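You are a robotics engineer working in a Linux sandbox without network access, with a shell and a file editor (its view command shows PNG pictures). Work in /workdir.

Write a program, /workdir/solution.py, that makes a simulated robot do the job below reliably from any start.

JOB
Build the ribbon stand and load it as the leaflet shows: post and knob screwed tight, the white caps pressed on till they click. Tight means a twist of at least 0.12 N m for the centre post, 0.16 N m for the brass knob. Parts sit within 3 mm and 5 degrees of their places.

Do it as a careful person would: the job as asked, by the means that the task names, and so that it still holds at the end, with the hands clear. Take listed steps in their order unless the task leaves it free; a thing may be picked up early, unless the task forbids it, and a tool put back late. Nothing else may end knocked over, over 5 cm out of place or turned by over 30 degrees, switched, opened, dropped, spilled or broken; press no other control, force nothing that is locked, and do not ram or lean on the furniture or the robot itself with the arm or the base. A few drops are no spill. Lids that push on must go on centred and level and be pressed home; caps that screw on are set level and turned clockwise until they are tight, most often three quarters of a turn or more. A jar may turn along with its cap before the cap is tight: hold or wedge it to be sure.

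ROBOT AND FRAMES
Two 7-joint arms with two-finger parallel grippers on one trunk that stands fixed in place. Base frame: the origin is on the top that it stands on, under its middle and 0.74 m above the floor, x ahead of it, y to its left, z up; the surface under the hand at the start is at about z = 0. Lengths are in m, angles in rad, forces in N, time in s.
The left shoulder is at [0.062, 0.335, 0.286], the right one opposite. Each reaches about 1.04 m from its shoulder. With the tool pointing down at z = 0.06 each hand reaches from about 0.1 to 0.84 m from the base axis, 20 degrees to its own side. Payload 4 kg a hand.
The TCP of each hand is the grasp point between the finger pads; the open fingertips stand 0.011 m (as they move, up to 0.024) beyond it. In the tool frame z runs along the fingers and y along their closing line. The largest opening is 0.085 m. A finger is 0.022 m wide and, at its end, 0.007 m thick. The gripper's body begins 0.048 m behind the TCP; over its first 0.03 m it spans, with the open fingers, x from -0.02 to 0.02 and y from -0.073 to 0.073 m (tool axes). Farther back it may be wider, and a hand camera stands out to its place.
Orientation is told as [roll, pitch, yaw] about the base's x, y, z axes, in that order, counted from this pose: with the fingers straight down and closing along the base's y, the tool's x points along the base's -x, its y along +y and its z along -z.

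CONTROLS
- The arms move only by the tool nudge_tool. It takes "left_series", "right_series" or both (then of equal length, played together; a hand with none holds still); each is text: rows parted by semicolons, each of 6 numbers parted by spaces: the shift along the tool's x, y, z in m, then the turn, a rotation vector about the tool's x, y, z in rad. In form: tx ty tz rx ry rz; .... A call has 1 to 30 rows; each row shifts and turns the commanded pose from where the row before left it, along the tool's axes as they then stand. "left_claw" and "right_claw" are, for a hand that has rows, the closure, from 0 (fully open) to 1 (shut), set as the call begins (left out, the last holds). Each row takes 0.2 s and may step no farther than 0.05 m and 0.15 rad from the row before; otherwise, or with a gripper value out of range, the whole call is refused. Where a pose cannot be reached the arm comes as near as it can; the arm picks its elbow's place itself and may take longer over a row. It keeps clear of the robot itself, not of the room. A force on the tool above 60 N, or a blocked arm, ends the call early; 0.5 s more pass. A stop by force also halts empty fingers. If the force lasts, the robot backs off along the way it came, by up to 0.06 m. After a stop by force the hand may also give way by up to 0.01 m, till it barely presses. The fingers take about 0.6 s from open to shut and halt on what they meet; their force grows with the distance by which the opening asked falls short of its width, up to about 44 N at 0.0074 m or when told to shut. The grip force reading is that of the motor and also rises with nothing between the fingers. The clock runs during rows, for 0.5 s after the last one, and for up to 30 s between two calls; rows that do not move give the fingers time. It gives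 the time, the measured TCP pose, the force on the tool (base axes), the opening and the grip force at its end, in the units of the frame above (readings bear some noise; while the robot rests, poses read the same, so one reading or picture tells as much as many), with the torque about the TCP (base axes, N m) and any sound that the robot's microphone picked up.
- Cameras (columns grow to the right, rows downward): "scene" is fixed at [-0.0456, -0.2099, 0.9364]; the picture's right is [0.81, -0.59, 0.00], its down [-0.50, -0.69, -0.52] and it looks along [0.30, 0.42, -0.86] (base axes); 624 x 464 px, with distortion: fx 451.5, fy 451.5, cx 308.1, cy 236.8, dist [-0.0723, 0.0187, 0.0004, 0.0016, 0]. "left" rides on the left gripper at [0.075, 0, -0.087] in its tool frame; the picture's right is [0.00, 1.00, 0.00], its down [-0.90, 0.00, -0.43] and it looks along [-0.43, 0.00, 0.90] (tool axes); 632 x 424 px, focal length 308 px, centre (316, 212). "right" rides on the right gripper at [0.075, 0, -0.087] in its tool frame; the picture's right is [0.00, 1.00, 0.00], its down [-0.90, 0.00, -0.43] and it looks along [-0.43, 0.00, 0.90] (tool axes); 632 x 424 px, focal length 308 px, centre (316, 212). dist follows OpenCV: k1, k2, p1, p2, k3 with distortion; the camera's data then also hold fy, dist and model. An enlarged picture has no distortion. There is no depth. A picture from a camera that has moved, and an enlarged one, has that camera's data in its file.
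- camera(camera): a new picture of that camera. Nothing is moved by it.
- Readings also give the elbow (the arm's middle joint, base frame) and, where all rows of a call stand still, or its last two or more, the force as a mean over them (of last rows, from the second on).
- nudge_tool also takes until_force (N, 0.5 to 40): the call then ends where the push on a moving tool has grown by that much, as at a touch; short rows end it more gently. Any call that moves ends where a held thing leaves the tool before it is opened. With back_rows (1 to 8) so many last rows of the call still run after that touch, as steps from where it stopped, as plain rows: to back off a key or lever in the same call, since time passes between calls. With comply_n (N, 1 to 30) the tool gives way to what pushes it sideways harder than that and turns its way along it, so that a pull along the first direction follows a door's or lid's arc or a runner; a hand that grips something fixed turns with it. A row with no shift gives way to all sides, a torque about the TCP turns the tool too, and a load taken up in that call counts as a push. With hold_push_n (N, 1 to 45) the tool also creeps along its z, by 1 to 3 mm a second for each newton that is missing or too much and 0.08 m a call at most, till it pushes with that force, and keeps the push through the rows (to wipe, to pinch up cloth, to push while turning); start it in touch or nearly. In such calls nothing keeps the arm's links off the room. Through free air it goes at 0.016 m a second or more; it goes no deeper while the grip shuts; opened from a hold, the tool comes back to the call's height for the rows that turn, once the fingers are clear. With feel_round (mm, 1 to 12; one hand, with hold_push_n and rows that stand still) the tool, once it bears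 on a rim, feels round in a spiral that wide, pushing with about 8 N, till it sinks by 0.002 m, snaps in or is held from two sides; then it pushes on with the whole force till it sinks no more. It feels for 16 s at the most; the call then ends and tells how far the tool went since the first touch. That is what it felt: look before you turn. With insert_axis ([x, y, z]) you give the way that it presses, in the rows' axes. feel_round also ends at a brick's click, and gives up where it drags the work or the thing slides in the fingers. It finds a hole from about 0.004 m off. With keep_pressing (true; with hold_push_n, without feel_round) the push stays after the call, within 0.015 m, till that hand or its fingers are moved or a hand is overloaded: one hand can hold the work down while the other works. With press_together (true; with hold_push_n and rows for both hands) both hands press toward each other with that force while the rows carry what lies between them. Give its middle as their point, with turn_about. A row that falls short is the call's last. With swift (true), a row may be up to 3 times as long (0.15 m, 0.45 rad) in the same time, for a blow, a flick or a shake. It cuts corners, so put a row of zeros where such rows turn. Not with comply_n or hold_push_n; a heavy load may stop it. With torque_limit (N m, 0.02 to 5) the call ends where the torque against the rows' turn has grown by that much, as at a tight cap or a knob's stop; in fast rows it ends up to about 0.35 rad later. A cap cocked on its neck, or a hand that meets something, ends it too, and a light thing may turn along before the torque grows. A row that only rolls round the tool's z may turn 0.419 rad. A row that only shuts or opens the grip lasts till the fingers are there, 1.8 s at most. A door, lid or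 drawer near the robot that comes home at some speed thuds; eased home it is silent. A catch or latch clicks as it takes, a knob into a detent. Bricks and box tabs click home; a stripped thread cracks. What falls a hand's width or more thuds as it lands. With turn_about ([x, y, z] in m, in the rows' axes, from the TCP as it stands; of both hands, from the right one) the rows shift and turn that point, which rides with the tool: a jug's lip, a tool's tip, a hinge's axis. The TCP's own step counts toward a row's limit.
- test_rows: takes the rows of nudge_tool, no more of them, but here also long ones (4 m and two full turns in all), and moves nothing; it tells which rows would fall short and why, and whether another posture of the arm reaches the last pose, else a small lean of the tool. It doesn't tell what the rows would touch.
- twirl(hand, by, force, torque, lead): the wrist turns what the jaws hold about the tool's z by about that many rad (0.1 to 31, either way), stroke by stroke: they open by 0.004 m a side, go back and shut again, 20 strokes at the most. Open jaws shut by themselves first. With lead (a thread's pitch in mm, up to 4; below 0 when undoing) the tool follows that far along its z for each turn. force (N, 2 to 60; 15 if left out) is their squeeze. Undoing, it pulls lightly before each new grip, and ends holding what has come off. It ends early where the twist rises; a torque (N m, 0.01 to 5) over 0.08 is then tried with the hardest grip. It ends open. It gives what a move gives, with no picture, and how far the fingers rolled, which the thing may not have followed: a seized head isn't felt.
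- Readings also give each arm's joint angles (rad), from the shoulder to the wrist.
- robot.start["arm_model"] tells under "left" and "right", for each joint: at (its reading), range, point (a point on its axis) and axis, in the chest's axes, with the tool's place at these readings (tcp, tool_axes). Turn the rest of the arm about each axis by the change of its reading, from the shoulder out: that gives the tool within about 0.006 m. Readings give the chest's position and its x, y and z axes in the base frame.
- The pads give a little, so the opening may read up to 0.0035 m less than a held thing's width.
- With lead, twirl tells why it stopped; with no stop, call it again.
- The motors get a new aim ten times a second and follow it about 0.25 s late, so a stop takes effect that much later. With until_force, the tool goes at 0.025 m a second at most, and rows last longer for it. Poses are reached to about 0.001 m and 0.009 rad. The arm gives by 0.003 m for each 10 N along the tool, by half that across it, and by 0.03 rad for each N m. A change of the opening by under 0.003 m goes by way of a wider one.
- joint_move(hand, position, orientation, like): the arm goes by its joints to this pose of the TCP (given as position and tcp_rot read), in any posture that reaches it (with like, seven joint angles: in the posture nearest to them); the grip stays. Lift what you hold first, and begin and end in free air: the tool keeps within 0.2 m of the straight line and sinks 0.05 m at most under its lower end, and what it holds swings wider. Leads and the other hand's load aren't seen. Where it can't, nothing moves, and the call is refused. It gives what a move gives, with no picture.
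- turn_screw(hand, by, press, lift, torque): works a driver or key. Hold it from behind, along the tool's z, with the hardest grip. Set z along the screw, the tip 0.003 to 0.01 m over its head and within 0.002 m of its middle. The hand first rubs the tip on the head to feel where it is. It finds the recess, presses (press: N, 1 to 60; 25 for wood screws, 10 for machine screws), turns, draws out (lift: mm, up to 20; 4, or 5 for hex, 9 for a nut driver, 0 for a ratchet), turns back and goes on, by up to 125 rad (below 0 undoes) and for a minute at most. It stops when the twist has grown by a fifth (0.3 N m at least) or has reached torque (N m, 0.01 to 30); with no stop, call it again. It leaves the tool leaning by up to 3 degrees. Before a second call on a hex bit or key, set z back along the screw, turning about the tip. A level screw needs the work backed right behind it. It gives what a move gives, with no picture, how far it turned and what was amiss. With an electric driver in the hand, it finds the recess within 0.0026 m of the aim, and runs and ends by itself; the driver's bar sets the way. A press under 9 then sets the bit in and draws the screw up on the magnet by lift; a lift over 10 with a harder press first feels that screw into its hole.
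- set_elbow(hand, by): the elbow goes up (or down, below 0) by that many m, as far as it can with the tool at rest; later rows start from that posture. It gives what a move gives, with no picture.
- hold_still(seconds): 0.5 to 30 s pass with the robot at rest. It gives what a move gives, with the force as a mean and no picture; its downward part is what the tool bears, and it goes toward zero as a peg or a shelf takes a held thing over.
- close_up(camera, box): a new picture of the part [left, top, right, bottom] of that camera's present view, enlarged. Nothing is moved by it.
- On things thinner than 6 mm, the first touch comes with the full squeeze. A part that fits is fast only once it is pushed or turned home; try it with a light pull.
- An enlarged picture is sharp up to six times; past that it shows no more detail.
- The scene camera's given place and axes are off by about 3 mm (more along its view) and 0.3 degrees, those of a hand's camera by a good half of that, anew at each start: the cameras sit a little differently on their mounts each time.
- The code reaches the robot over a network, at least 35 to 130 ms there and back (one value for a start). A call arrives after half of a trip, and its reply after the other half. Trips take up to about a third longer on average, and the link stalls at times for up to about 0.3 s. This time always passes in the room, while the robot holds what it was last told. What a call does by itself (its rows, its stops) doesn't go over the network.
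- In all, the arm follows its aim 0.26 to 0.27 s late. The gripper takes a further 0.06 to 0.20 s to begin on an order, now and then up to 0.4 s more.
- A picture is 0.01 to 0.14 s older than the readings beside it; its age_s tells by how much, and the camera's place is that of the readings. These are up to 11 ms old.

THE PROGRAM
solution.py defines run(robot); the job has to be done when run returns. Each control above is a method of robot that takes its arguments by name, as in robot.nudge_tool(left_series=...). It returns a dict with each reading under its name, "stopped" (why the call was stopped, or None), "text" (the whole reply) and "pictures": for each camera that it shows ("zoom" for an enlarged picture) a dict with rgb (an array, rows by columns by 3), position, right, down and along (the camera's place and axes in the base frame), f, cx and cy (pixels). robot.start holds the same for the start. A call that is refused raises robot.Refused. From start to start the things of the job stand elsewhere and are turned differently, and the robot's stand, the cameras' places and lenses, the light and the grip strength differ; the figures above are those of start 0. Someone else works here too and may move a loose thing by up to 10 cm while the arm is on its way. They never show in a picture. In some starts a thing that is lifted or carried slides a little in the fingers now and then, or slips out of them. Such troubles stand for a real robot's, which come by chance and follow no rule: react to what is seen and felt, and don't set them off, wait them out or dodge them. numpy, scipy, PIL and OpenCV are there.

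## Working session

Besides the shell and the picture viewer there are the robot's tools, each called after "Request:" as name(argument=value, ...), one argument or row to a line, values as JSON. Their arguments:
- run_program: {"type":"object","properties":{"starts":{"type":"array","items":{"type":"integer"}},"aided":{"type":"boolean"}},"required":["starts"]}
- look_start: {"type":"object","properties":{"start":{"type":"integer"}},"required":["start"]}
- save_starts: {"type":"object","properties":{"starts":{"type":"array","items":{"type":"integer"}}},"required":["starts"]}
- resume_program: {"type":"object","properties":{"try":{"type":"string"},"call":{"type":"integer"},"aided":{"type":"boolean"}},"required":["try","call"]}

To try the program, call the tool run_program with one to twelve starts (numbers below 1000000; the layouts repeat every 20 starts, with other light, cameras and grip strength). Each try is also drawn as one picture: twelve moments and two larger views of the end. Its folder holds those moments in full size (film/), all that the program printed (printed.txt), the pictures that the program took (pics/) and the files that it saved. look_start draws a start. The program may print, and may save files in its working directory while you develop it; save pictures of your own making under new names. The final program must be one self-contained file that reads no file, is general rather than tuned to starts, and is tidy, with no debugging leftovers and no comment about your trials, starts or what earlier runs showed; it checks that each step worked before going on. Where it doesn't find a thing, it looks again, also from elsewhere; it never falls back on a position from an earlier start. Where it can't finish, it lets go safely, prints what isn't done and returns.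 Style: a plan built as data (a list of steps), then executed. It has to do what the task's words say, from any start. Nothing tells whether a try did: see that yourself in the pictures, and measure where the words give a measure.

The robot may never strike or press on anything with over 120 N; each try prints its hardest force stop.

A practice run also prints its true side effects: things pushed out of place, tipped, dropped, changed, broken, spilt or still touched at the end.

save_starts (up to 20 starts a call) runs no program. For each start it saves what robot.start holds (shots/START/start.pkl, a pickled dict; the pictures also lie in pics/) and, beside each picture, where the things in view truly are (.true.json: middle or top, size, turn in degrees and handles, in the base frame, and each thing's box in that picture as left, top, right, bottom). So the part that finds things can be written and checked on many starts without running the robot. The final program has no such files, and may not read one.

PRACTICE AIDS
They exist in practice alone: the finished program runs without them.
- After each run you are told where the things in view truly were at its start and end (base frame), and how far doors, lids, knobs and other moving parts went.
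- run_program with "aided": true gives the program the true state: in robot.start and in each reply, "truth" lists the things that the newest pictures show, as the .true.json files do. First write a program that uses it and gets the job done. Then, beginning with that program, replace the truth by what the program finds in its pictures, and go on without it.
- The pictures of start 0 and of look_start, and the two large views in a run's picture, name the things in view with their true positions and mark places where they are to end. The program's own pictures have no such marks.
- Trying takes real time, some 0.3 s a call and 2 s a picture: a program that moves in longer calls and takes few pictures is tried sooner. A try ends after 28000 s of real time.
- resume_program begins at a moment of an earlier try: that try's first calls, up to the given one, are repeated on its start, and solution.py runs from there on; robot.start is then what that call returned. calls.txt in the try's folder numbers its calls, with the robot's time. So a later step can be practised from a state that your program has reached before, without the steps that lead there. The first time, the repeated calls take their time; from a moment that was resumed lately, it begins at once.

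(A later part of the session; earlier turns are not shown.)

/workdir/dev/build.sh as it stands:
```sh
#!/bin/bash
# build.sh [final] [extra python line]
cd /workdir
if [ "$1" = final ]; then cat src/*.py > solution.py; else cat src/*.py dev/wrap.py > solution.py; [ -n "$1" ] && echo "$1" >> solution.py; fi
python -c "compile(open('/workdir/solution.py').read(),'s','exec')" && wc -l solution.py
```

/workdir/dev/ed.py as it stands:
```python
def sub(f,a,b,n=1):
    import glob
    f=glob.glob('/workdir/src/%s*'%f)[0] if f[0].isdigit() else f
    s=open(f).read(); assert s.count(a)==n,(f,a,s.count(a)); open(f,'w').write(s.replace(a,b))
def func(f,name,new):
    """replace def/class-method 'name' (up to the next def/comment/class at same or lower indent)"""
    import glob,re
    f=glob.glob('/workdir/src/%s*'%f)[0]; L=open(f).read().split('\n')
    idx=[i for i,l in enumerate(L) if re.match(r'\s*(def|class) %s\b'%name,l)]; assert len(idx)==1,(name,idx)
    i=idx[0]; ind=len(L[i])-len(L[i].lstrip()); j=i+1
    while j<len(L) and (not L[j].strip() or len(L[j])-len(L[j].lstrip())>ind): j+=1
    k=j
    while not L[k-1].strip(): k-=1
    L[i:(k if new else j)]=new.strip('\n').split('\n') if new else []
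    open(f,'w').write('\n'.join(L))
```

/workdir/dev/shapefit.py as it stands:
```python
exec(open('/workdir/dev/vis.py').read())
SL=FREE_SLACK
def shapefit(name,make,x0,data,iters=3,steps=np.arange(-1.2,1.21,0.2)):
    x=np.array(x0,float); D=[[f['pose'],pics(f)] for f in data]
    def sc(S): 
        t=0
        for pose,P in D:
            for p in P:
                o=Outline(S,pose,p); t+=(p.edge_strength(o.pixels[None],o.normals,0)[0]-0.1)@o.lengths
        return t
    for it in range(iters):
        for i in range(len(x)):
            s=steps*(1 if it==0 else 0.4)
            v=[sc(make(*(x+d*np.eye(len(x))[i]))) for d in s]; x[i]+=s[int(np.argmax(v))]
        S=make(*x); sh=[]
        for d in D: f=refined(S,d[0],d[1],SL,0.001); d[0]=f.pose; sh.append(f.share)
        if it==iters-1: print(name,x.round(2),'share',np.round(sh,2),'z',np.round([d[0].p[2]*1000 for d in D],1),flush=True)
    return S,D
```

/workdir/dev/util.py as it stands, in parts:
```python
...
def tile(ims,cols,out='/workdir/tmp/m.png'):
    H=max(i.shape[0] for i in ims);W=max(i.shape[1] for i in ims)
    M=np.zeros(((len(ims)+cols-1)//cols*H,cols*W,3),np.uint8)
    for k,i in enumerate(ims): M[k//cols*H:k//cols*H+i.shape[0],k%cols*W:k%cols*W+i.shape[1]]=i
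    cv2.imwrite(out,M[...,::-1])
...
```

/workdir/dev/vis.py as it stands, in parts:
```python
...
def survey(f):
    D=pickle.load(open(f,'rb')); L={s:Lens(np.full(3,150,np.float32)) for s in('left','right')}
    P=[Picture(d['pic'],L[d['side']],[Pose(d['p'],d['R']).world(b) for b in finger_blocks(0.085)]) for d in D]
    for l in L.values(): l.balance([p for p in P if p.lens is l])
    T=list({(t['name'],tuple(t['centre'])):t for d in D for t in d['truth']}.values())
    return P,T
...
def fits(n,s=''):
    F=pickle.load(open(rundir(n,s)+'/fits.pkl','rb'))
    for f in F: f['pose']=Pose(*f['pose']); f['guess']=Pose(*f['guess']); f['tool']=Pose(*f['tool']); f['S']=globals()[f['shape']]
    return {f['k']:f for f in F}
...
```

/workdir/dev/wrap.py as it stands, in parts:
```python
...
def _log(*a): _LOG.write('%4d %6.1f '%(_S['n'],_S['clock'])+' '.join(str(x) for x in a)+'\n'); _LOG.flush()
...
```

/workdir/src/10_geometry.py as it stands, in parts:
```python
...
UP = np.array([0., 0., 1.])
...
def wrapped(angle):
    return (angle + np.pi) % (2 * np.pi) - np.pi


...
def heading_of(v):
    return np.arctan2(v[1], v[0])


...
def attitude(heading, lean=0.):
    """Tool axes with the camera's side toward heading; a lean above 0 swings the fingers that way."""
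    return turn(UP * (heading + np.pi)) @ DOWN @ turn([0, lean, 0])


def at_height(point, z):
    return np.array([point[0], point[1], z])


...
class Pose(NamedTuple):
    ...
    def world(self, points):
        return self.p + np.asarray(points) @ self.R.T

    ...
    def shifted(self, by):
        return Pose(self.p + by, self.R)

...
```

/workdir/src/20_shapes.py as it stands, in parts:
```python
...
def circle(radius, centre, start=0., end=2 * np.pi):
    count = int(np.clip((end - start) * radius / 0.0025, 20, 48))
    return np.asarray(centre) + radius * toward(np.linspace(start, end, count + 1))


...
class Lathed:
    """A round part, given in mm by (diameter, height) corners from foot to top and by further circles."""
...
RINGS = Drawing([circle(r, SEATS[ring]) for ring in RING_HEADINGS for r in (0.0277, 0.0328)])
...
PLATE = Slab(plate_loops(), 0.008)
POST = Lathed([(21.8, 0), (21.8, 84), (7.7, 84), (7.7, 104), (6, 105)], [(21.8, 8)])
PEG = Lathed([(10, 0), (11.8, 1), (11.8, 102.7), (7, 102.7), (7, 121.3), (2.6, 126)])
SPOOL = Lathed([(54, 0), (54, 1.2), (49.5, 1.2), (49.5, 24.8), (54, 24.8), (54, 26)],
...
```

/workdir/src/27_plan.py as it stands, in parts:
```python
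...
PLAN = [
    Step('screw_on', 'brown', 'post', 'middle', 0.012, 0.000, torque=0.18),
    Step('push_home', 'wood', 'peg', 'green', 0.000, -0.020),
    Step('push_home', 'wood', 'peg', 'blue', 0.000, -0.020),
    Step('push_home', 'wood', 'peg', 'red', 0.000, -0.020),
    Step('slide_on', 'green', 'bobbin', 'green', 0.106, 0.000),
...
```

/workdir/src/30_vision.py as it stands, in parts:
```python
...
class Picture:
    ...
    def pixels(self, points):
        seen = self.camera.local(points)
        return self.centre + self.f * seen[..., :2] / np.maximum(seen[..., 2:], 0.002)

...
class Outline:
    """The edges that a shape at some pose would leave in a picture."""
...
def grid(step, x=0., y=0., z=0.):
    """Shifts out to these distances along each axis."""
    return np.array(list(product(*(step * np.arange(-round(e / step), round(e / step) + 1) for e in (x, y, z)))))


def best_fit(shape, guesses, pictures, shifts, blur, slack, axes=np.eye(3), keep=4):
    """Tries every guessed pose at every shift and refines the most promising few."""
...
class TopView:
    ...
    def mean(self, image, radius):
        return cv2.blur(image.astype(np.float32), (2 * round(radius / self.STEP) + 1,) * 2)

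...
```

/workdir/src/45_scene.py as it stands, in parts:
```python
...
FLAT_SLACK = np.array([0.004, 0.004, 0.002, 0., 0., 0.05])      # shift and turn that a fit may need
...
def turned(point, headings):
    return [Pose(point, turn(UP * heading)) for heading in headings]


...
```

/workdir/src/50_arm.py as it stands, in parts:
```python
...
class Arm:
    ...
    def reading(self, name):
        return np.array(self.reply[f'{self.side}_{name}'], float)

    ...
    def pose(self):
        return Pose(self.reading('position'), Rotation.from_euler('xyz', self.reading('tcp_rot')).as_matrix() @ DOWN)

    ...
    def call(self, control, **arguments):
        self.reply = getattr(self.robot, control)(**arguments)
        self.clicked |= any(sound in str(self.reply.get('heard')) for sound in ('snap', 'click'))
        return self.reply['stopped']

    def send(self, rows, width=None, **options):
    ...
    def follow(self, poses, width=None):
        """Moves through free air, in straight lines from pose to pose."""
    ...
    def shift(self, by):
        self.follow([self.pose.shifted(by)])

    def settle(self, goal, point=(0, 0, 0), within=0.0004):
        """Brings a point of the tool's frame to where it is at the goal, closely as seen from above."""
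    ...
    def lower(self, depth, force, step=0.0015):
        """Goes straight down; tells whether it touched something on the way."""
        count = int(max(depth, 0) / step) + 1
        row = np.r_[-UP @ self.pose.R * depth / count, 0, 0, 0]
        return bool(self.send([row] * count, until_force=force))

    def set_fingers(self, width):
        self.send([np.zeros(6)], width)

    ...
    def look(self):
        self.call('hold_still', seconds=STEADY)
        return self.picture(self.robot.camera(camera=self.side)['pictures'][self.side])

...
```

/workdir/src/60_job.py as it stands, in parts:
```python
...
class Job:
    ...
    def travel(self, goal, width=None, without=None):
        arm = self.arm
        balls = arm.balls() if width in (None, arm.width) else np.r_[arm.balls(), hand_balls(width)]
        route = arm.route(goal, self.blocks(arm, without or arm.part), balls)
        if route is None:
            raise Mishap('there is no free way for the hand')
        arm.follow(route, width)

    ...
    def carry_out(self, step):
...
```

View /workdir/tmp/m.png

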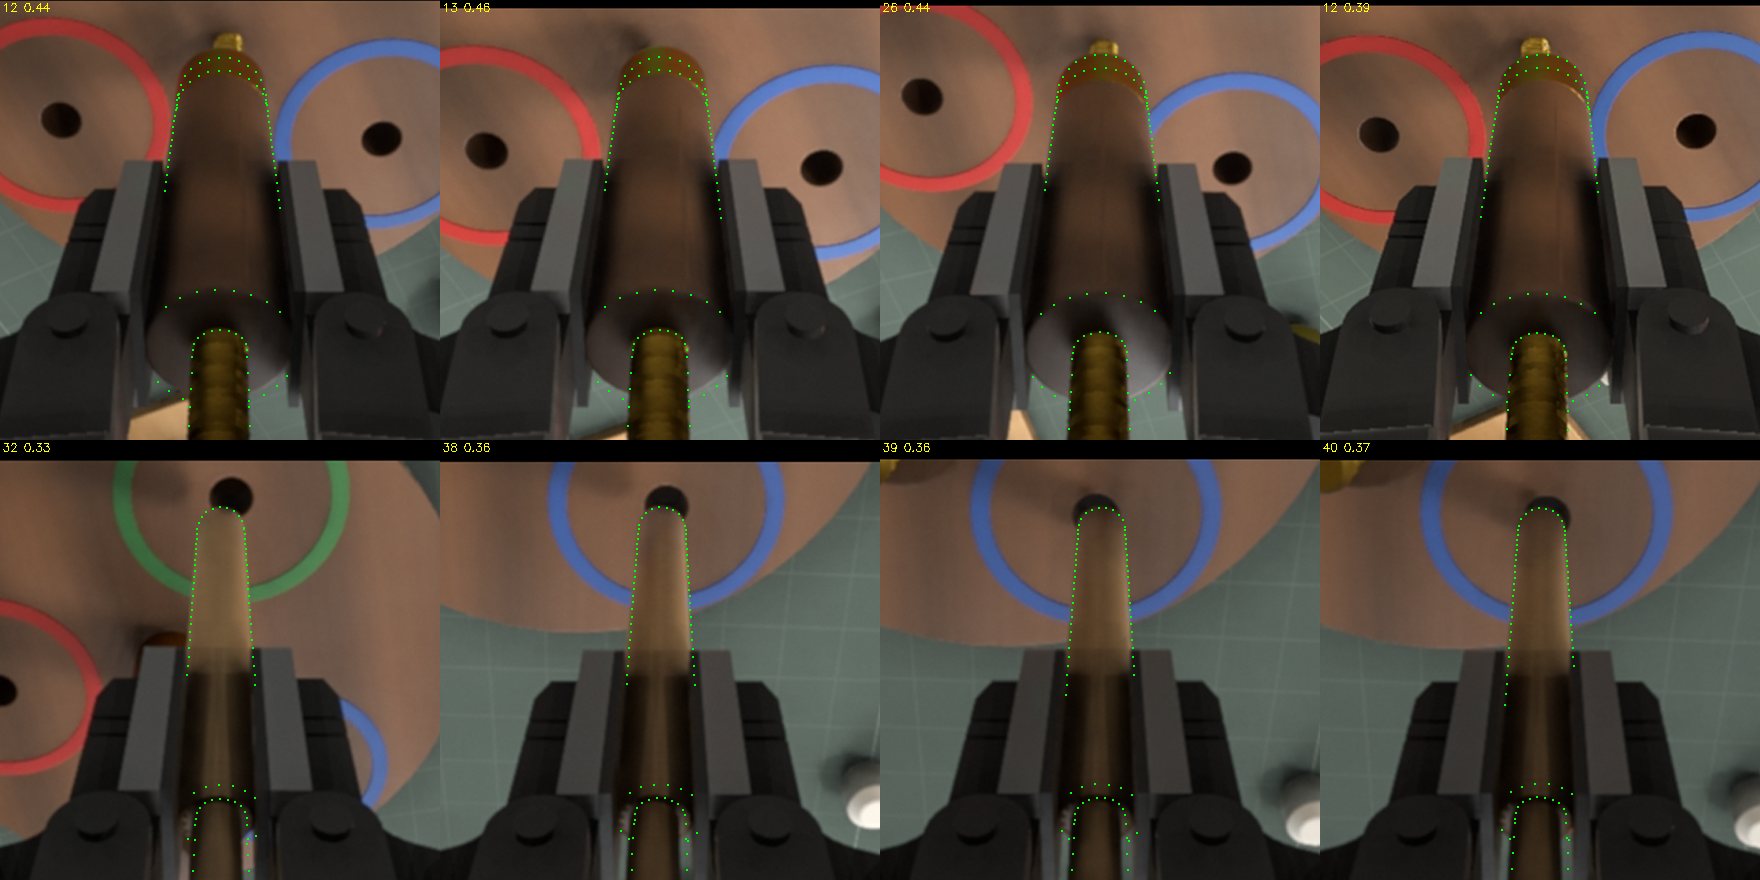

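```bash
cd /workdir && cat > tmp/a.py <<'E'
exec(open('/workdir/dev/shapefit.py').read())
A=[f for s in (2,5,13) for f in fits(19,s).values() if 'confirm' in f['who']][1::2]
SL=np.array([0.003,0.003,0,0,0,0])
def data(sh,z): 
    L=[f for f in A if f['shape']==sh]
    for f in L: f['pose']=Pose(at_height(f['pose'].p,z),np.eye(3))
    return L
S,D=shapefit('POST',lambda e,c,d,h,s,t:Lathed([(e,0),(e,c),(d,c),(d,h),(s,h),(s,104),(t,105)]),[22.6,15,21.8,84,7.7,6],data('POST',0.0855),4,np.arange(-3,3.1,0.2))
SL=np.array([0.003,0.003,0,0.02,0.02,0])
S2,D2=shapefit('PEG',lambda d,h,s,h2,t:Lathed([(d,0),(d,h),(s,h),(s,h2),(t,126)]),[11.8,102.7,7,121.3,2.6],data('PEG',0.076),4)
def ov(S,pose,p,dz,half):
    o=Outline(S,pose,p); c=p.pixels(pose.world(UP*dz)); k=400/2/(half*o.scale)
    M=np.array([[k,0,200-k*c[0]],[0,k,200-k*c[1]]]); im=cv2.warpAffine(p.rgb,M,(400,400),flags=cv2.INTER_CUBIC)
    for q in (o.pixels*k+M[:,2]).round().astype(int): cv2.circle(im,tuple(q.tolist()),1,(0,255,0),-1)
    return im
tile([ov(S,d[0],p,-0.045,0.03) for d in D[:2] for p in d[1]]+[ov(S2,d[0],p,0.05,0.025) for d in D2[2:4] for p in d[1]],4)
E
python tmp/a.py
```

```text
POST [22.   15.6  21.8  83.88  7.9   6.  ] share [0.56 0.54 0.55] z [85.5 85.5 85.5]
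PEG [ 12.   101.66   7.08 121.42   2.12] share [0.43 0.46 0.4  0.43 0.46 0.42 0.44 0.44 0.37] z [76. 76. 76. 76. 76. 76. 76. 76. 76.]
```

View /workdir/tmp/m.png

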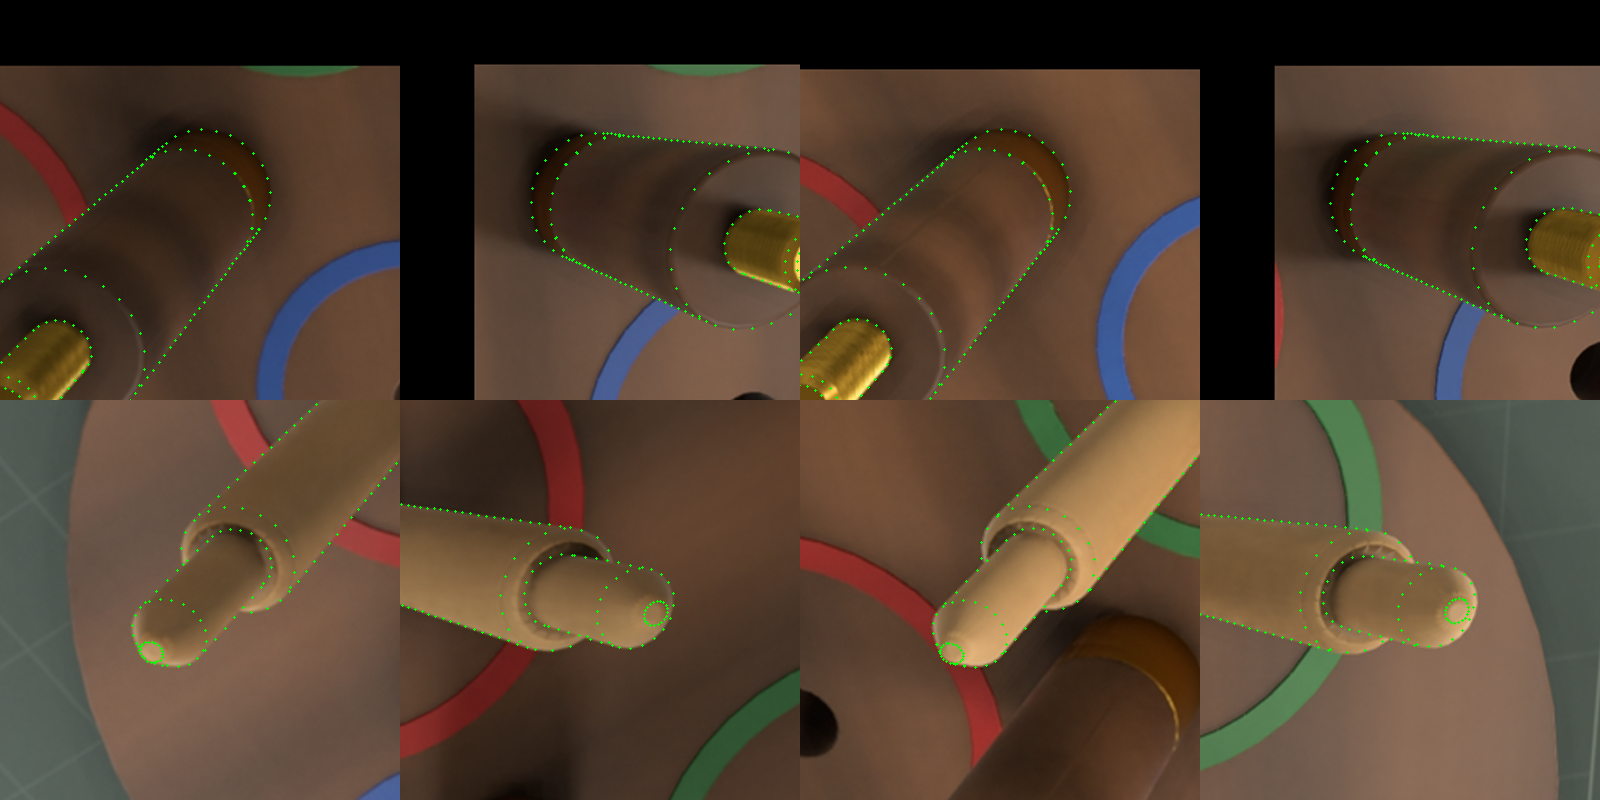

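```bash
cd /workdir
python - <<'E'
import sys; sys.path.insert(0,'dev')
from ed import *
sub('20',"POST = Lathed([(21.8, 0), (21.8, 84), (7.7, 84), (7.7, 104), (6, 105)], [(21.8, 8)])","POST = Lathed([(22, 0), (22, 84), (7.9, 84), (7.9, 104), (6, 105)], [(22, 15.6)])")
sub('20',"PEG = Lathed([(10, 0), (11.8, 1), (11.8, 102.7), (7, 102.7), (7, 121.3), (2.6, 126)])","PEG = Lathed([(12, 0), (12, 103.5), (7, 103.5), (7, 121.3), (2.2, 126)])")
E
cat > dev/e1.py <<'E'
def _exp(robot):
    job=Job(robot); job.survey(); arm=job.arm; rng=np.random.default_rng(0)
    foot=np.array([0,0,0.09])
    def err(g): return ((arm.pose.world(foot)-g.world(foot))*1000).round(1)
    for h in (0.5,-1.2):
        g=Pose(at_height(job.scene.base.p,0.14),attitude(h))
        job.travel(g)
        for mode in (0,1,2):
          for rep in range(3):
            arm.follow([g.shifted(np.r_[rng.normal(0,0.002,2),0.016])]); out=[]
            if mode==0:
                arm.follow([g]); out.append(err(g))
                for i in range(2): arm.call('hold_still',seconds=0.7); out.append(err(g))
                for i in range(3): arm.shift(-0.0008*err(g)*[1,1,0]); out.append(err(g)); arm.call('hold_still',seconds=0.5); out.append(err(g))
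                arm.lower(0.003,3.,0.0012); out.append(err(g))
            else:
                arm.follow([g.shifted(0.008*UP)]); out.append(err(g))
                for i in range(6):
                    d=(-0.001*(0.7 if mode==1 else 1)*err(g)*[1,1,0]-0.0015*UP)@arm.pose.R
                    arm.send([np.r_[d,0,0,0],np.zeros(6)]); out.append(err(g))
                arm.lower(0.003,3.,0.0012); out.append(err(g))
            _log('EXP',mode,' '.join('%.1f,%.1f,%.1f'%tuple(e) for e in out))
    job.confirm=lambda *a:None
    job.carry_out(PLAN[0]); arm=job.arm
    g=Pose(at_height(job.scene.base.p,0.105),attitude(heading_of(job.scene.base.p-arm.shoulder)))
    def probe(sign,n,step):
        arm.settle(g); arm.set_fingers(0.); out=[]
        for i in range(n):
            arm.send([np.r_[0,0,0,0,0,sign*step*(i>0)]]); m=[arm.reading('moment')[2]]
            for j in range(2): arm.call('hold_still',seconds=0.5); m.append(arm.reading('moment')[2])
            out.append('%.2f:%.2f'%(wrapped(g.heading-arm.pose.heading),np.mean(m)))
        arm.set_fingers(0.033); _log('EXP probe',sign,' '.join(out))
    def yaw():
        arm.set_fingers(0.085); f=best_fit(RINGS,turned(job.scene.base.p,np.arange(-1,1,0.03)),[arm.look()],grid(0.002,0.008,0.008),0.001,FLAT_SLACK*[1,1,0,0,0,1]); _log('EXP base',f.pose.p,heading_of(f.pose.R[:,0]),f.share); arm.set_fingers(0.033)
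    arm.settle(g); yaw(); probe(-1,10,0.025); yaw()
    for tq in (0.24,0.32):
        arm.settle(g); arm.call('twirl',hand=arm.side,by=1.5,force=20.,torque=tq,lead=1.25); _log('EXP twirl',tq,arm.reply['text'][:400].replace('\n',' ')); yaw(); probe(-1,10,0.025)
    probe(1,20,0.04); yaw()
_run=_exp
E
dev/build.sh "$(cat dev/e1.py)"
```

```text
1502 solution.py
```

Request:
run_program(
  starts=[5],
  aided=true,
)

```text
start 5: the program ran to its end; ended at 655 s after 468 calls; force stops 0; side effects: none; picture: runs/020_start5/film.png
truly, at the start (base frame, m): stand peg middle [0.42, 0.27, 0.076], turned -90.0 degrees; stand peg middle [0.42, 0.22, 0.076], turned -90.0 degrees; stand peg middle [0.42, 0.17, 0.076], turned -90.0 degrees; ribbon spool middle [0.445, -0.506, 0.013], turned 62.0 degrees; ribbon spool middle [0.533, -0.456, 0.013], turned 26.0 degrees; ribbon spool middle [0.122, -0.122, 0.013], turned -107.0 degrees; tape roll middle [0.249, -0.449, 0.017], turned 104.0 degrees; tape roll middle [0.422, -0.205, 0.02], turned 140.0 degrees; tape roll middle [0.383, -0.349, 0.02], turned 76.0 degrees; twine bobbin middle [0.526, -0.316, 0.013], turned -166.0 degrees; twine bobbin middle [0.315, -0.318, 0.02], turned 89.0 degrees; twine bobbin middle [0.206, -0.362, 0.02], turned -138.0 degrees; top plate middle [0.289, 0.232, 0.027], turned -80.0 degrees; centre post middle [0.42, 0.115, 0.066], turned -90.0 degrees; peg cap middle [0.506, 0.228, 0.01], turned -10.0 degrees; peg cap middle [0.548, 0.264, 0.01], turned -119.0 degrees
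truly, at the end (base frame, m): stand peg middle [0.42, 0.269, 0.076], turned -90.0 degrees; stand peg middle [0.42, 0.219, 0.076], turned -90.0 degrees; stand peg middle [0.419, 0.169, 0.076], turned -90.0 degrees; ribbon spool middle [0.445, -0.506, 0.013], turned 62.0 degrees; ribbon spool middle [0.533, -0.456, 0.013], turned 26.0 degrees; ribbon spool middle [0.122, -0.122, 0.013], turned -107.0 degrees; tape roll middle [0.249, -0.45, 0.017], turned 105.0 degrees; tape roll middle [0.422, -0.206, 0.02], turned 140.0 degrees; tape roll middle [0.383, -0.35, 0.02], turned 76.0 degrees; twine bobbin middle [0.526, -0.316, 0.013], turned -166.0 degrees; twine bobbin middle [0.315, -0.319, 0.02], turned 89.0 degrees; twine bobbin middle [0.206, -0.363, 0.02], turned -138.0 degrees; top plate middle [0.289, 0.232, 0.027], turned -80.0 degrees; centre post middle [0.314, -0.051, 0.086], turned -92.0 degrees; peg cap middle [0.506, 0.228, 0.01], turned -10.0 degrees; peg cap middle [0.357, 0.084, 0.017], turned -76.0 degrees
```

```bash
cd /workdir; d=$(ls -d runs/* | tail -1); grep "EXP\|STOPPED\|HEARD\|END\|Error\|TWIRL\|held now\|lower" $d/log.txt | cut -c1-330
```

```text
  63  121.8    lower [0.003  3.     0.0012] -> False [ 0.3144 -0.0493  0.1373] F[-0.4 -0.3  1. ] foot None
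  63  121.8 EXP 0 0.4,-1.1,-0.5 0.4,-1.2,-0.2 0.4,-1.2,-0.2 0.3,-0.0,0.1 0.2,-0.0,0.0 0.2,-0.0,0.0 0.2,-0.0,0.0 0.3,0.9,-0.3 0.2,0.9,-0.4 -0.5,0.7,-2.7
  74  132.4    lower [0.003  3.     0.0012] -> False [ 0.3156 -0.0501  0.1375] F[0.  0.  0.9] foot None
  74  132.4 EXP 0 0.9,-0.5,-0.1 1.0,-0.8,0.4 1.0,-0.8,0.3 -0.5,0.4,0.2 -0.4,0.4,0.2 -0.4,0.4,0.2 -0.4,0.4,0.2 0.8,0.4,0.0 0.7,0.4,0.0 0.6,0.8,-2.5
  85  143.0    lower [0.003  3.     0.0012] -> False [ 0.3139 -0.0504  0.1366] F[ 0.1 -0.5  0.1] foot None
  85  143.0 EXP 0 -0.1,-0.3,-1.9 -0.1,-0.4,-1.7 -0.1,-0.3,-1.7 1.1,-0.4,-1.9 1.0,-0.5,-2.0 0.0,-0.3,-1.9 0.1,-0.3,-1.8 0.1,0.8,-0.8 0.1,0.7,-0.9 -0.8,0.3,-3.4
  94  151.5    lower [0.003  3.     0.0012] -> False [ 0.3143 -0.0512  0.1356] F[-0.3  0.4  1.1] foot None
  94  151.5 EXP 1 -0.1,-0.4,7.0 -0.5,-0.2,6.1 -0.5,0.8,3.8 -0.4,-0.1,2.2 -0.3,-0.5,1.0 0.8,0.5,-1.3 -0.7,-0.3,-2.2 -0.4,-0.5,-4.4
 103  160.1    lower [0.003  3.     0.0012] -> False [ 0.3146 -0.0511  0.1343] F[-1.1  0.  -0.6] foot None
 103  160.1 EXP 1 0.0,0.5,6.8 -0.8,0.6,5.6 0.3,-0.2,4.1 0.4,0.4,3.3 -0.6,0.1,1.0 -0.3,-0.9,-1.8 -0.4,0.1,-2.6 -0.2,-0.4,-5.7
 112  168.7    lower [0.003  3.     0.0012] -> False [ 0.3147 -0.0512  0.136 ] F[-0.3 -0.1  0.3] foot None
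 112  168.7 EXP 1 0.5,0.2,6.9 0.2,0.6,5.6 0.4,0.1,4.5 -0.7,0.3,3.2 -0.3,-0.1,2.2 0.7,-0.2,0.7 0.0,0.8,-0.4 -0.1,-0.5,-4.0
 121  177.2    lower [0.003  3.     0.0012] -> False [ 0.314  -0.0507  0.1362] F[ 0.3  0.  -0.1] foot None
 121  177.2 EXP 2 -0.7,0.5,8.8 0.1,-1.0,7.5 0.2,0.8,5.9 0.2,-0.8,3.7 -0.0,0.3,2.7 0.1,-0.8,1.7 0.1,0.3,-0.4 -0.7,0.1,-3.8
 130  185.7    lower [0.003  3.     0.0012] -> False [ 0.3155 -0.0507  0.1362] F[-0.3 -1.4  0.5] foot None
 130  185.7 EXP 2 0.5,1.1,7.9 -0.9,-0.3,6.5 0.0,1.0,5.3 0.1,-0.7,3.9 0.4,0.5,2.8 0.6,0.2,0.4 0.4,0.2,-0.6 0.5,0.2,-3.8
 139  194.1    lower [0.003  3.     0.0012] -> False [ 0.3161 -0.0493  0.135 ] F[-0.2  1.  -0.4] foot None
 139  194.1 EXP 2 0.0,-1.6,8.9 -0.4,0.9,6.1 -0.3,-0.2,4.1 0.7,-0.1,3.2 -0.2,0.0,0.9 -0.1,-0.3,-0.3 0.9,-0.3,-1.4 1.0,1.0,-5.0
 151  208.6    lower [0.003  3.     0.0012] -> False [ 0.3141 -0.0508  0.1364] F[0.  0.1 0.3] foot None
 151  208.6 EXP 0 1.0,0.7,-0.5 1.0,0.9,-0.3 1.0,0.9,-0.3 0.2,-0.2,-0.1 0.2,-0.1,-0.2 0.2,-0.1,-0.1 0.2,-0.1,-0.1 -0.8,-0.1,-0.3 -0.7,-0.1,-0.3 -0.9,-0.2,-3.6
 162  219.2    lower [0.003  3.     0.0012] -> False [ 0.3151 -0.0515  0.1371] F[-0.2  0.3  0.6] foot None
 162  219.2 EXP 0 -0.3,0.4,-0.5 -0.2,-0.5,-0.7 -0.1,-0.5,-0.6 0.9,-0.4,-0.5 0.8,-0.5,-0.6 0.8,0.5,-0.4 0.8,0.5,-0.3 -0.1,-0.6,-0.7 -0.1,-0.6,-0.7 0.0,-0.7,-2.9
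 173  229.9    lower [0.003  3.     0.0012] -> False [ 0.3157 -0.0514  0.1379] F[-0.2 -0.1  0. ] foot None
 173  229.9 EXP 0 -0.8,0.5,-0.9 -0.7,0.3,-0.2 -0.7,0.3,-0.3 0.2,0.6,-0.4 0.1,0.6,-0.5 -0.1,-0.4,-0.4 -0.1,-0.3,-0.4 -0.7,-0.6,0.6 -0.7,-0.6,0.5 0.6,-0.6,-2.1
 182  238.3    lower [0.003  3.     0.0012] -> False [ 0.3145 -0.0492  0.1358] F[0.1 0.7 0.4] foot None
 182  238.3 EXP 1 0.3,-1.1,6.6 -0.5,-0.0,5.5 -0.7,-0.3,4.2 0.5,-0.4,2.4 -0.7,0.1,1.4 0.6,-0.3,0.1 -0.8,0.7,-2.1 -0.5,0.7,-4.2
 191  247.0    lower [0.003  3.     0.0012] -> False [ 0.3136 -0.0497  0.1362] F[-0.2  1.  -0.4] foot None
 191  247.0 EXP 1 -0.1,0.9,7.6 0.1,0.3,6.3 0.3,0.3,5.1 0.2,-0.1,3.8 0.4,-1.0,2.8 -0.7,-0.1,0.7 -0.6,0.7,-0.8 -0.6,1.0,-3.8
 200  255.4    lower [0.003  3.     0.0012] -> False [ 0.3145 -0.0497  0.1353] F[ 0.7  0.5 -0.6] foot None
 200  255.4 EXP 1 -1.1,0.9,7.9 -0.3,-0.0,6.7 -0.4,0.1,4.9 0.6,-1.1,3.8 -0.5,-0.0,2.7 -0.3,-0.0,0.6 -0.4,-0.0,-1.3 -0.6,1.1,-4.7
 209  264.1    lower [0.003  3.     0.0012] -> False [ 0.3155 -0.0497  0.1373] F[-0.3 -0.6  0.3] foot None
 209  264.1 EXP 2 0.5,0.3,7.9 0.5,0.3,6.9 -0.7,-0.8,5.4 0.7,0.8,4.4 -0.2,-0.7,2.9 0.1,0.1,1.9 0.0,0.1,-0.2 1.3,1.0,-2.7
 218  272.7    lower [0.003  3.     0.0012] -> False [ 0.3146 -0.0508  0.1331] F[-0.5 -0.3 -0.2] foot None
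 218  272.7 EXP 2 -1.6,0.3,7.0 0.2,0.5,5.0 -0.0,-0.5,4.0 -0.0,-0.5,1.9 1.1,0.8,0.5 -0.2,-1.0,-0.9 -0.2,-0.0,-3.3 -0.4,-0.1,-6.9
 227  281.2    lower [0.003  3.     0.0012] -> False [ 0.3141 -0.0504  0.1378] F[0.4 0.3 0.4] foot None
 227  281.2 EXP 2 0.6,-1.0,8.4 0.4,0.1,7.5 0.4,0.2,6.5 -0.1,0.7,5.1 -0.1,-0.3,2.9 -1.1,-0.2,1.7 0.9,-0.3,0.7 -0.4,-0.2,-2.2
 241  299.0    lower [0.0684 5.     0.004 ] -> False [0.4187 0.1144 0.0872] F[-0.1  0.3 -1. ] foot None
 248  305.9  held now [-0.0002  0.0005  0.0197] ax[-0.01  -0.001 -1.   ]
 256  314.3    lower [0.0196 3.     0.0012] -> True [ 0.3151 -0.0498  0.109 ] F[-0.4  0.2  0.2] foot [ 0.3143 -0.0497  0.0368]
 259  378.1 TWIRL {'hand': 'left', 'by': 31.0, 'force': 20.0, 'torque': 0.18, 'lead': 1.25} 16.057 6 [0.3149, -0.0499, 0.1052] [-0.002, 0.011, -1.548]
 260  429.4 STOPPED twirl the twist at the wrist rose to the torque asked for
 260  429.4 TWIRL {'hand': 'left', 'by': 31.0, 'force': 20.0, 'torque': 0.18, 'lead': 1.25} 8.762 5 [0.314, -0.0501, 0.1043] [0.005, -0.004, -0.065]
 267  438.1 EXP base [ 0.3146 -0.0506  0.033 ] -0.001383875001302823 0.7518554510927801
 300  471.1 EXP probe -1 0.00:0.03 -0.02:-0.21 -0.04:-0.18 -0.06:-0.19 -0.09:-0.19 -0.12:-0.17 -0.15:-0.15 -0.17:-0.14 -0.19:-0.13 -0.22:-0.12
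 303  473.5 EXP base [ 0.3145 -0.0508  0.033 ] 0.0011675981283294223 0.7485796453167072
 312  492.8 STOPPED twirl the twist at the wrist rose to the torque asked for
 312  492.8 TWIRL {'hand': 'left', 'by': 1.5, 'force': 20.0, 'torque': 0.24, 'lead': 1.25} 0.297 2 [0.3152, -0.0524, 0.1043] [0.0, 0.003, 1.725]
 312  492.8 EXP twirl 0.24 clock: 492.8 left_position: [0.3152, -0.0524, 0.1043] left_tcp_rot: [0.0, 0.003, 1.725] left_contact_force: [-0.2, -0.5, 0.7] left_mean force: [-0.17, -0.29, 0.24] left_moment: [0.03, 0.0, 0.02] left_gripper_width: 0.033 left_grip_force: 0.0 left_joint angles: [0.747, 0.625, -0.347, 1.749, 0.276, 0.812
 315  495.3 EXP base [ 0.3148 -0.0507  0.033 ] 0.001343395882445479 0.7552758781505123
 351  530.5 EXP probe -1 0.00:-0.00 -0.02:-0.19 -0.04:-0.21 -0.07:-0.19 -0.09:-0.21 -0.12:-0.20 -0.14:-0.18 -0.17:-0.16 -0.20:-0.14 -0.22:-0.15
 358  548.5 STOPPED twirl the twist at the wrist rose to the torque asked for
 358  548.5 TWIRL {'hand': 'left', 'by': 1.5, 'force': 20.0, 'torque': 0.32, 'lead': 1.25} 0.471 2 [0.3149, -0.0516, 0.1055] [0.0, 0.001, 2.005]
 358  548.5 EXP twirl 0.32 clock: 548.5 left_position: [0.3149, -0.0516, 0.1055] left_tcp_rot: [0.0, 0.001, 2.005] left_contact_force: [0.6, -0.3, -0.1] left_mean force: [0.01, 0.06, -0.15] left_moment: [-0.01, 0.0, 0.01] left_gripper_width: 0.0328 left_grip_force: 0.0 left_joint angles: [0.798, 0.613, -0.271, 1.749, 0.215, 0.80
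 361  551.0 EXP base [ 0.3142 -0.0509  0.033 ] 0.003971410643229005 0.7449192372209525
 395  584.0 EXP probe -1 0.00:0.00 -0.02:-0.20 -0.04:-0.19 -0.07:-0.19 -0.09:-0.19 -0.11:-0.19 -0.14:-0.16 -0.17:-0.16 -0.19:-0.15 -0.22:-0.15
 464  650.7 EXP probe 1 0.00:0.01 0.04:0.18 0.07:0.19 0.11:0.18 0.16:0.19 0.19:0.19 0.23:0.28 0.27:0.26 0.31:0.25 0.35:0.22 0.40:0.18 0.43:0.13 0.47:0.31 0.51:0.36 0.55:0.28 0.59:0.24 0.64:0.22 0.67:0.20 0.71:0.25 0.76:0.26
 467  653.2 EXP base [ 0.3139 -0.0518  0.033 ] -0.0013637134552544007 0.8045306227232796
 468  654.8 END cpu 18 real 958
```

```bash
cd /workdir
awk '$1>=398 && $1<=470' runs/019_start5/log.txt | grep "lower\|grasp\|held now\|fingers" | cut -c1-150; echo; grep -h " grasp " runs/019_start13/log.txt | cut -c1-150 | head -15; grep -h "pick_up" runs/019_start13/log.txt | cut -c1-150 | sed -n 6,12p;  grep -h "SPOOL" runs/019_start2/log.txt | sed -n 7,13p | cut -c1-150;  awk '$1>=589 && $1<=620' runs/019_start5/log.txt | grep "lower\|grasp\|held\|fingers\|fit" | cut -c1-150
```

```text
 398  679.9  grasp right cost 1.23 [ 0.5353 -0.4566  0.0336] h-0.08 l-0.20 held [0.0018 0.     0.0194] slant -0.30 put None
 403  689.6    lower [0.028 5.    0.004] -> False [ 0.5346 -0.4563  0.0354] F[-0.1  1.3  0.1] foot None
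 405  691.9     fingers 0.000 -> 0.0529 33.0 N F[ 0.  -0.2  0.3] [ 0.5357 -0.4564  0.0354]
 409  698.4  held now [ 0.0021 -0.0001  0.0213] ax[-0.3   -0.    -0.954]
 412  703.2    lower [0.0181 3.    ] -> False [ 0.3726 -0.0512  0.1598] F[ 0.4 -0.2 -0.6] foot [ 0.3683 -0.051   0.1258]
 413  704.6    lower [0.0588 6.     0.004 ] -> True [ 0.3722 -0.0507  0.1529] F[0.4 0.  0.3] foot [ 0.368  -0.0504  0.1187]
 415  706.5    lower [0.0517 6.     0.004 ] -> True [ 0.3726 -0.0511  0.1528] F[0.2 0.3 2.1] foot [ 0.3684 -0.0508  0.1186]
 418  708.4  held now [ 0.0024 -0.0001  0.0213] ax[-0.308  0.006 -0.951]
 426  716.8    lower [0.0178 3.    ] -> False [ 0.3774 -0.0525  0.1598] F[-1.  -0.4 -0.4] foot [ 0.3729 -0.0524  0.1256]
 427  720.4    lower [0.0586 6.     0.004 ] -> False [ 0.3772 -0.0513  0.1022] F[-0.3  0.2 -0.3] foot [ 0.3727 -0.0512  0.0681]
 428  722.4    lower [0.0121 3.     0.0012] -> True [ 0.3764 -0.053   0.0966] F[1.3 1.  0.6] foot [ 0.3719 -0.0529  0.0625]
 430  724.6    lower [0.0066 3.     0.0012] -> True [ 0.3766 -0.0529  0.0965] F[ 0.4 -0.1  0.1] foot [ 0.3721 -0.0528  0.0624]
 433  726.7  held now [ 0.0038 -0.      0.0201] ax[-0.276  0.011 -0.961]
 435  730.7    lower [0.019 3.   ] -> False [ 0.3739 -0.0468  0.1574] F[ 0.5 -0.8 -0.5] foot [ 0.372  -0.0471  0.1239]
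 436  732.1    lower [0.0569 6.     0.004 ] -> True [ 0.3733 -0.0471  0.1525] F[ 0.2  0.2 -0.4] foot [ 0.3714 -0.0474  0.119 ]
 438  734.0    lower [0.0521 6.     0.004 ] -> True [ 0.3735 -0.0472  0.1525] F[0.3 0.  0.5] foot [ 0.3716 -0.0475  0.119 ]
 441  735.9  held now [ 0.0041 -0.      0.0195] ax[-0.228  0.004 -0.974]
 449  744.5    lower [0.0195 3.    ] -> False [ 0.3701 -0.0502  0.1571] F[-0.3  0.5 -1.2] foot [ 0.3697 -0.0502  0.1242]
 450  745.8    lower [0.0572 6.     0.004 ] -> True [ 0.3705 -0.0501  0.1524] F[0.4 0.2 1.4] foot [ 0.3701 -0.0501  0.1195]
 452  747.7    lower [0.0528 6.     0.004 ] -> True [ 0.3708 -0.0498  0.1524] F[-0.6 -0.1  0.9] foot [ 0.3704 -0.0498  0.1195]
 455  749.6  held now [0.0041 0.     0.0194] ax[-0.226  0.003 -0.974]
 462  757.3    lower [0.0177 3.    ] -> False [ 0.3697 -0.0501  0.1574] F[-0.2  0.6 -0.8] foot [ 0.3692 -0.0501  0.1245]
 463  758.6    lower [0.0575 6.     0.004 ] -> True [ 0.371  -0.0506  0.1517] F[-0.3 -0.3  0.5] foot [ 0.3705 -0.0506  0.1188]
 465  762.8    lower [0.0523 6.     0.004 ] -> False [ 0.3715 -0.0521  0.1019] F[ 0.5 -0.1  0. ] foot [ 0.371  -0.0521  0.069 ]
 466  764.7    lower [0.013  3.     0.0012] -> True [ 0.3713 -0.0513  0.0945] F[ 1.  -0.4  1.4] foot [ 0.3708 -0.0513  0.0617]
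 467  765.7     fingers 0.063 -> 0.0635 0.0 N F[-0.2 -1.4  0.1] [ 0.3713 -0.0513  0.0944]

  57  112.6  grasp left cost 0.04 [0.4206 0.1147 0.0839] h-2.06 l0.00 held [ 0.     -0.      0.0194] slant -0.00 put None
 112  291.5  grasp left cost 0.02 [0.4206 0.1702 0.1093] h-1.77 l0.00 held [-0.     -0.      0.0341] slant 0.00 put None
 145  336.1  grasp left cost 0.03 [0.4207 0.22   0.1091] h-1.76 l0.00 held [ 0.     -0.      0.0341] slant -0.00 put None
 179  380.7  grasp left cost 0.05 [0.4205 0.27   0.1101] h-1.39 l0.00 held [ 0.     -0.      0.0341] slant 0.00 put None
 212  428.2  grasp right cost 1.26 [ 0.2761 -0.4681  0.0316] h1.18 l-0.52 held [0.003  0.     0.0204] slant -0.52 put None
 245  478.3  grasp right cost 1.04 [ 0.5456 -0.2769  0.0334] h1.72 l-0.52 held [0.0035 0.     0.0196] slant -0.61 put None
 257  494.7  grasp right cost 1.02 [ 0.5414 -0.2876  0.0334] h-2.46 l-0.52 held [0.0034 0.     0.0196] slant -0.60 put None
 271  516.4  grasp right cost 1.16 [ 0.5439 -0.2926  0.0316] h-1.93 l-0.65 held [0.0031 0.     0.0198] slant -0.54 put None
 284  531.9  grasp right cost 1.04 [ 0.5461 -0.2768  0.032 ] h1.71 l-0.52 held [0.0035 0.     0.0195] slant -0.63 put None
 320  587.7  grasp right cost 1.12 [ 0.4763 -0.4824  0.0311] h1.15 l-0.65 held [0.0032 0.     0.0188] slant -0.55 put None
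 359  644.2  grasp right cost 1.47 [ 0.1881 -0.2869  0.0379] h0.56 l-0.52 held [0.0038 0.     0.0199] slant -0.69 put None
 381  673.5  grasp right cost 1.32 [ 0.1344 -0.2346  0.0313] h1.53 l-0.52 held [ 0.003  -0.      0.0204] slant -0.53 put None
 416  723.1  grasp right cost 0.99 [ 0.3898 -0.3082  0.0422] h0.59 l-0.07 held [0.     0.     0.0207] slant 0.00 put None
 446  775.0  grasp right cost 1.20 [ 0.186  -0.3642  0.0371] h0.55 l-0.52 held [0.0038 0.     0.0183] slant -0.69 put None
 481  827.5  grasp right cost 0.07 [ 0.4342 -0.3753  0.0408] h0.44 l0.00 held [ 0.     -0.      0.0212] slant -0.00 put None
 249  485.9   fit 43 pick_up<fetch TAPE [ 0.546  -0.2817  0.0148] ax[-0.04  -0.101  0.994] share 0.29 sup 0.014 d [-0.9  1.9  0.1]
 263  507.0   fit 46 pick_up<fetch TAPE [ 0.5447 -0.2851  0.0149] ax[0.062 0.05  0.997] share 0.33 sup 0.026 d [-1.9 -1.8  0.1]
 276  522.8   fit 49 pick_up<fetch TAPE [ 0.5459 -0.2853  0.0141] ax[-0.037 -0.103  0.994] share 0.35 sup 0.035 d [-1.3 -1.7  0.1]
 290  543.5   fit 52 pick_up<fetch TAPE [ 0.5461 -0.2829  0.0137] ax[-0.014 -0.114  0.993] share 0.26 sup 0.003 d [-1.1  0.4  0.4]
 324  593.3   fit 58 pick_up<fetch SPOOL [ 0.4732 -0.4902  0.0141] ax[0.016 0.098 0.995] share 0.32 sup 0.048 d [ 0.4  0.4 -0.1]
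 364  650.4   fit 65 pick_up<fetch BOBBIN [ 0.1828 -0.2914  0.0187] ax[-0.192 -0.008  0.981] share 0.11 sup -0.042 d [ 0.  -0.5 -0. ]
 385  679.4   fit 70 pick_up<fetch BOBBIN [ 0.1341 -0.2421  0.0125] ax[ 0.01  -0.007  1.   ] share 0.30 sup 0.015 d [0.1 0.  0.4]
 525  808.5   fit 82 inspect<measure SPOOL [ 0.5409 -0.2756  0.0146] ax[-0.015  0.087  0.996] share 0.40 sup 0.225 d [ 1.8 -0.7 -1.4]
 525  808.5   fit 83 inspect<measure SPOOL [ 0.54   -0.2756  0.0146] ax[0.041 0.085 0.996] share 0.43 sup 0.272 d [-0.9  0.  -0. ]
 529  815.2   fit 84 pick_up<fetch SPOOL [ 0.5394 -0.278   0.0149] ax[0.042 0.084 0.996] share 0.39 sup 0.087 d [-0.6 -2.4  0.4]
 537  824.5   fit 85 inspect<measure SPOOL [ 0.5397 -0.2748  0.0135] ax[ 0.014 -0.095  0.995] share 0.47 sup 0.329 d [-0.3  0.8 -1. ]
 537  824.5   fit 86 inspect<measure SPOOL [ 0.5397 -0.2745  0.0132] ax[ 0.007 -0.104  0.995] share 0.47 sup 0.328 d [-0.   0.3 -0.3]
 544  832.7   fit 87 pick_up<fetch SPOOL [ 0.5396 -0.2749  0.0133] ax[ 0.007 -0.104  0.995] share 0.38 sup 0.085 d [-0.1 -0.4  0.2]
 551  842.6   fit 88 check_grip<g SPOOL [ 0.3717 -0.0502  0.1718] ax[-0.039  0.001  0.999] share 0.40 sup 0.083 d [ 0.4  0.1 -0.4]
 589  918.5   fit 93 inspect<confirm SPOOL [ 0.37   -0.0535  0.0971] ax[0.035 0.065 0.997] share 0.35 sup 0.150 d [-0.6 -3.  -0.9]
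 589  918.5   fit 94 inspect<confirm SPOOL [ 0.3696 -0.0537  0.0969] ax[0.045 0.078 0.996] share 0.36 sup 0.168 d [-0.3 -0.3 -0.2]
 595  926.1   fit 95 inspect<measure PLATE [0.2749 0.2296 0.0278] ax[-0.001  0.002  1.   ] share 0.28 sup 0.040 d [-0.1 -0.6 -1.2]
 595  926.1   fit 96 inspect<measure PLATE [0.2749 0.2296 0.0278] ax[-0.001  0.001  1.   ] share 0.28 sup 0.041 d [ 0.  0. -0.]
 595  926.1  grasp right cost 0.53 [0.2657 0.2042 0.0486] h1.22 l0.00 held [0.027  0.     0.0208] slant 0.00 put None
 599  932.4   fit 97 pick_up<fetch PLATE [0.2751 0.2306 0.0276] ax[-0.001  0.001  1.   ] share 0.33 sup 0.057 d [ 0.2  1.  -0.2]
 600  934.1    lower [0.0174 5.     0.004 ] -> False [0.265  0.2032 0.0518] F[ 0.  -0.5  0.3] foot None
 604  937.6     fingers 0.000 -> 0.0286 32.8 N F[ 0.1  0.  -1. ] [0.266  0.2042 0.0492]
 606  941.7  held was [0.0269 0.     0.0214] ax[ 0.001 -0.    -1.   ] w 0.0286
 608  942.9   fit 98 check_grip<g PLATE [ 0.3146 -0.0516  0.1596] ax[-0.001  0.005  1.   ] share 0.39 sup 0.104 d [ 0.2  1.  -0.5]
 608  942.9  held now [ 0.0276 -0.0002  0.0218] ax[ 0.004  0.003 -1.   ]
 615  952.8    lower [0.0283 3.     0.0012] -> True [ 0.3012 -0.0742  0.1434] F[ 0.5 -0.3  1.3] foot [ 0.315  -0.0503  0.1173]
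 616  954.0     fingers 0.037 -> 0.0372 0.0 N F[-0.1  1.  -0.7] [ 0.3012 -0.0741  0.1434]
```

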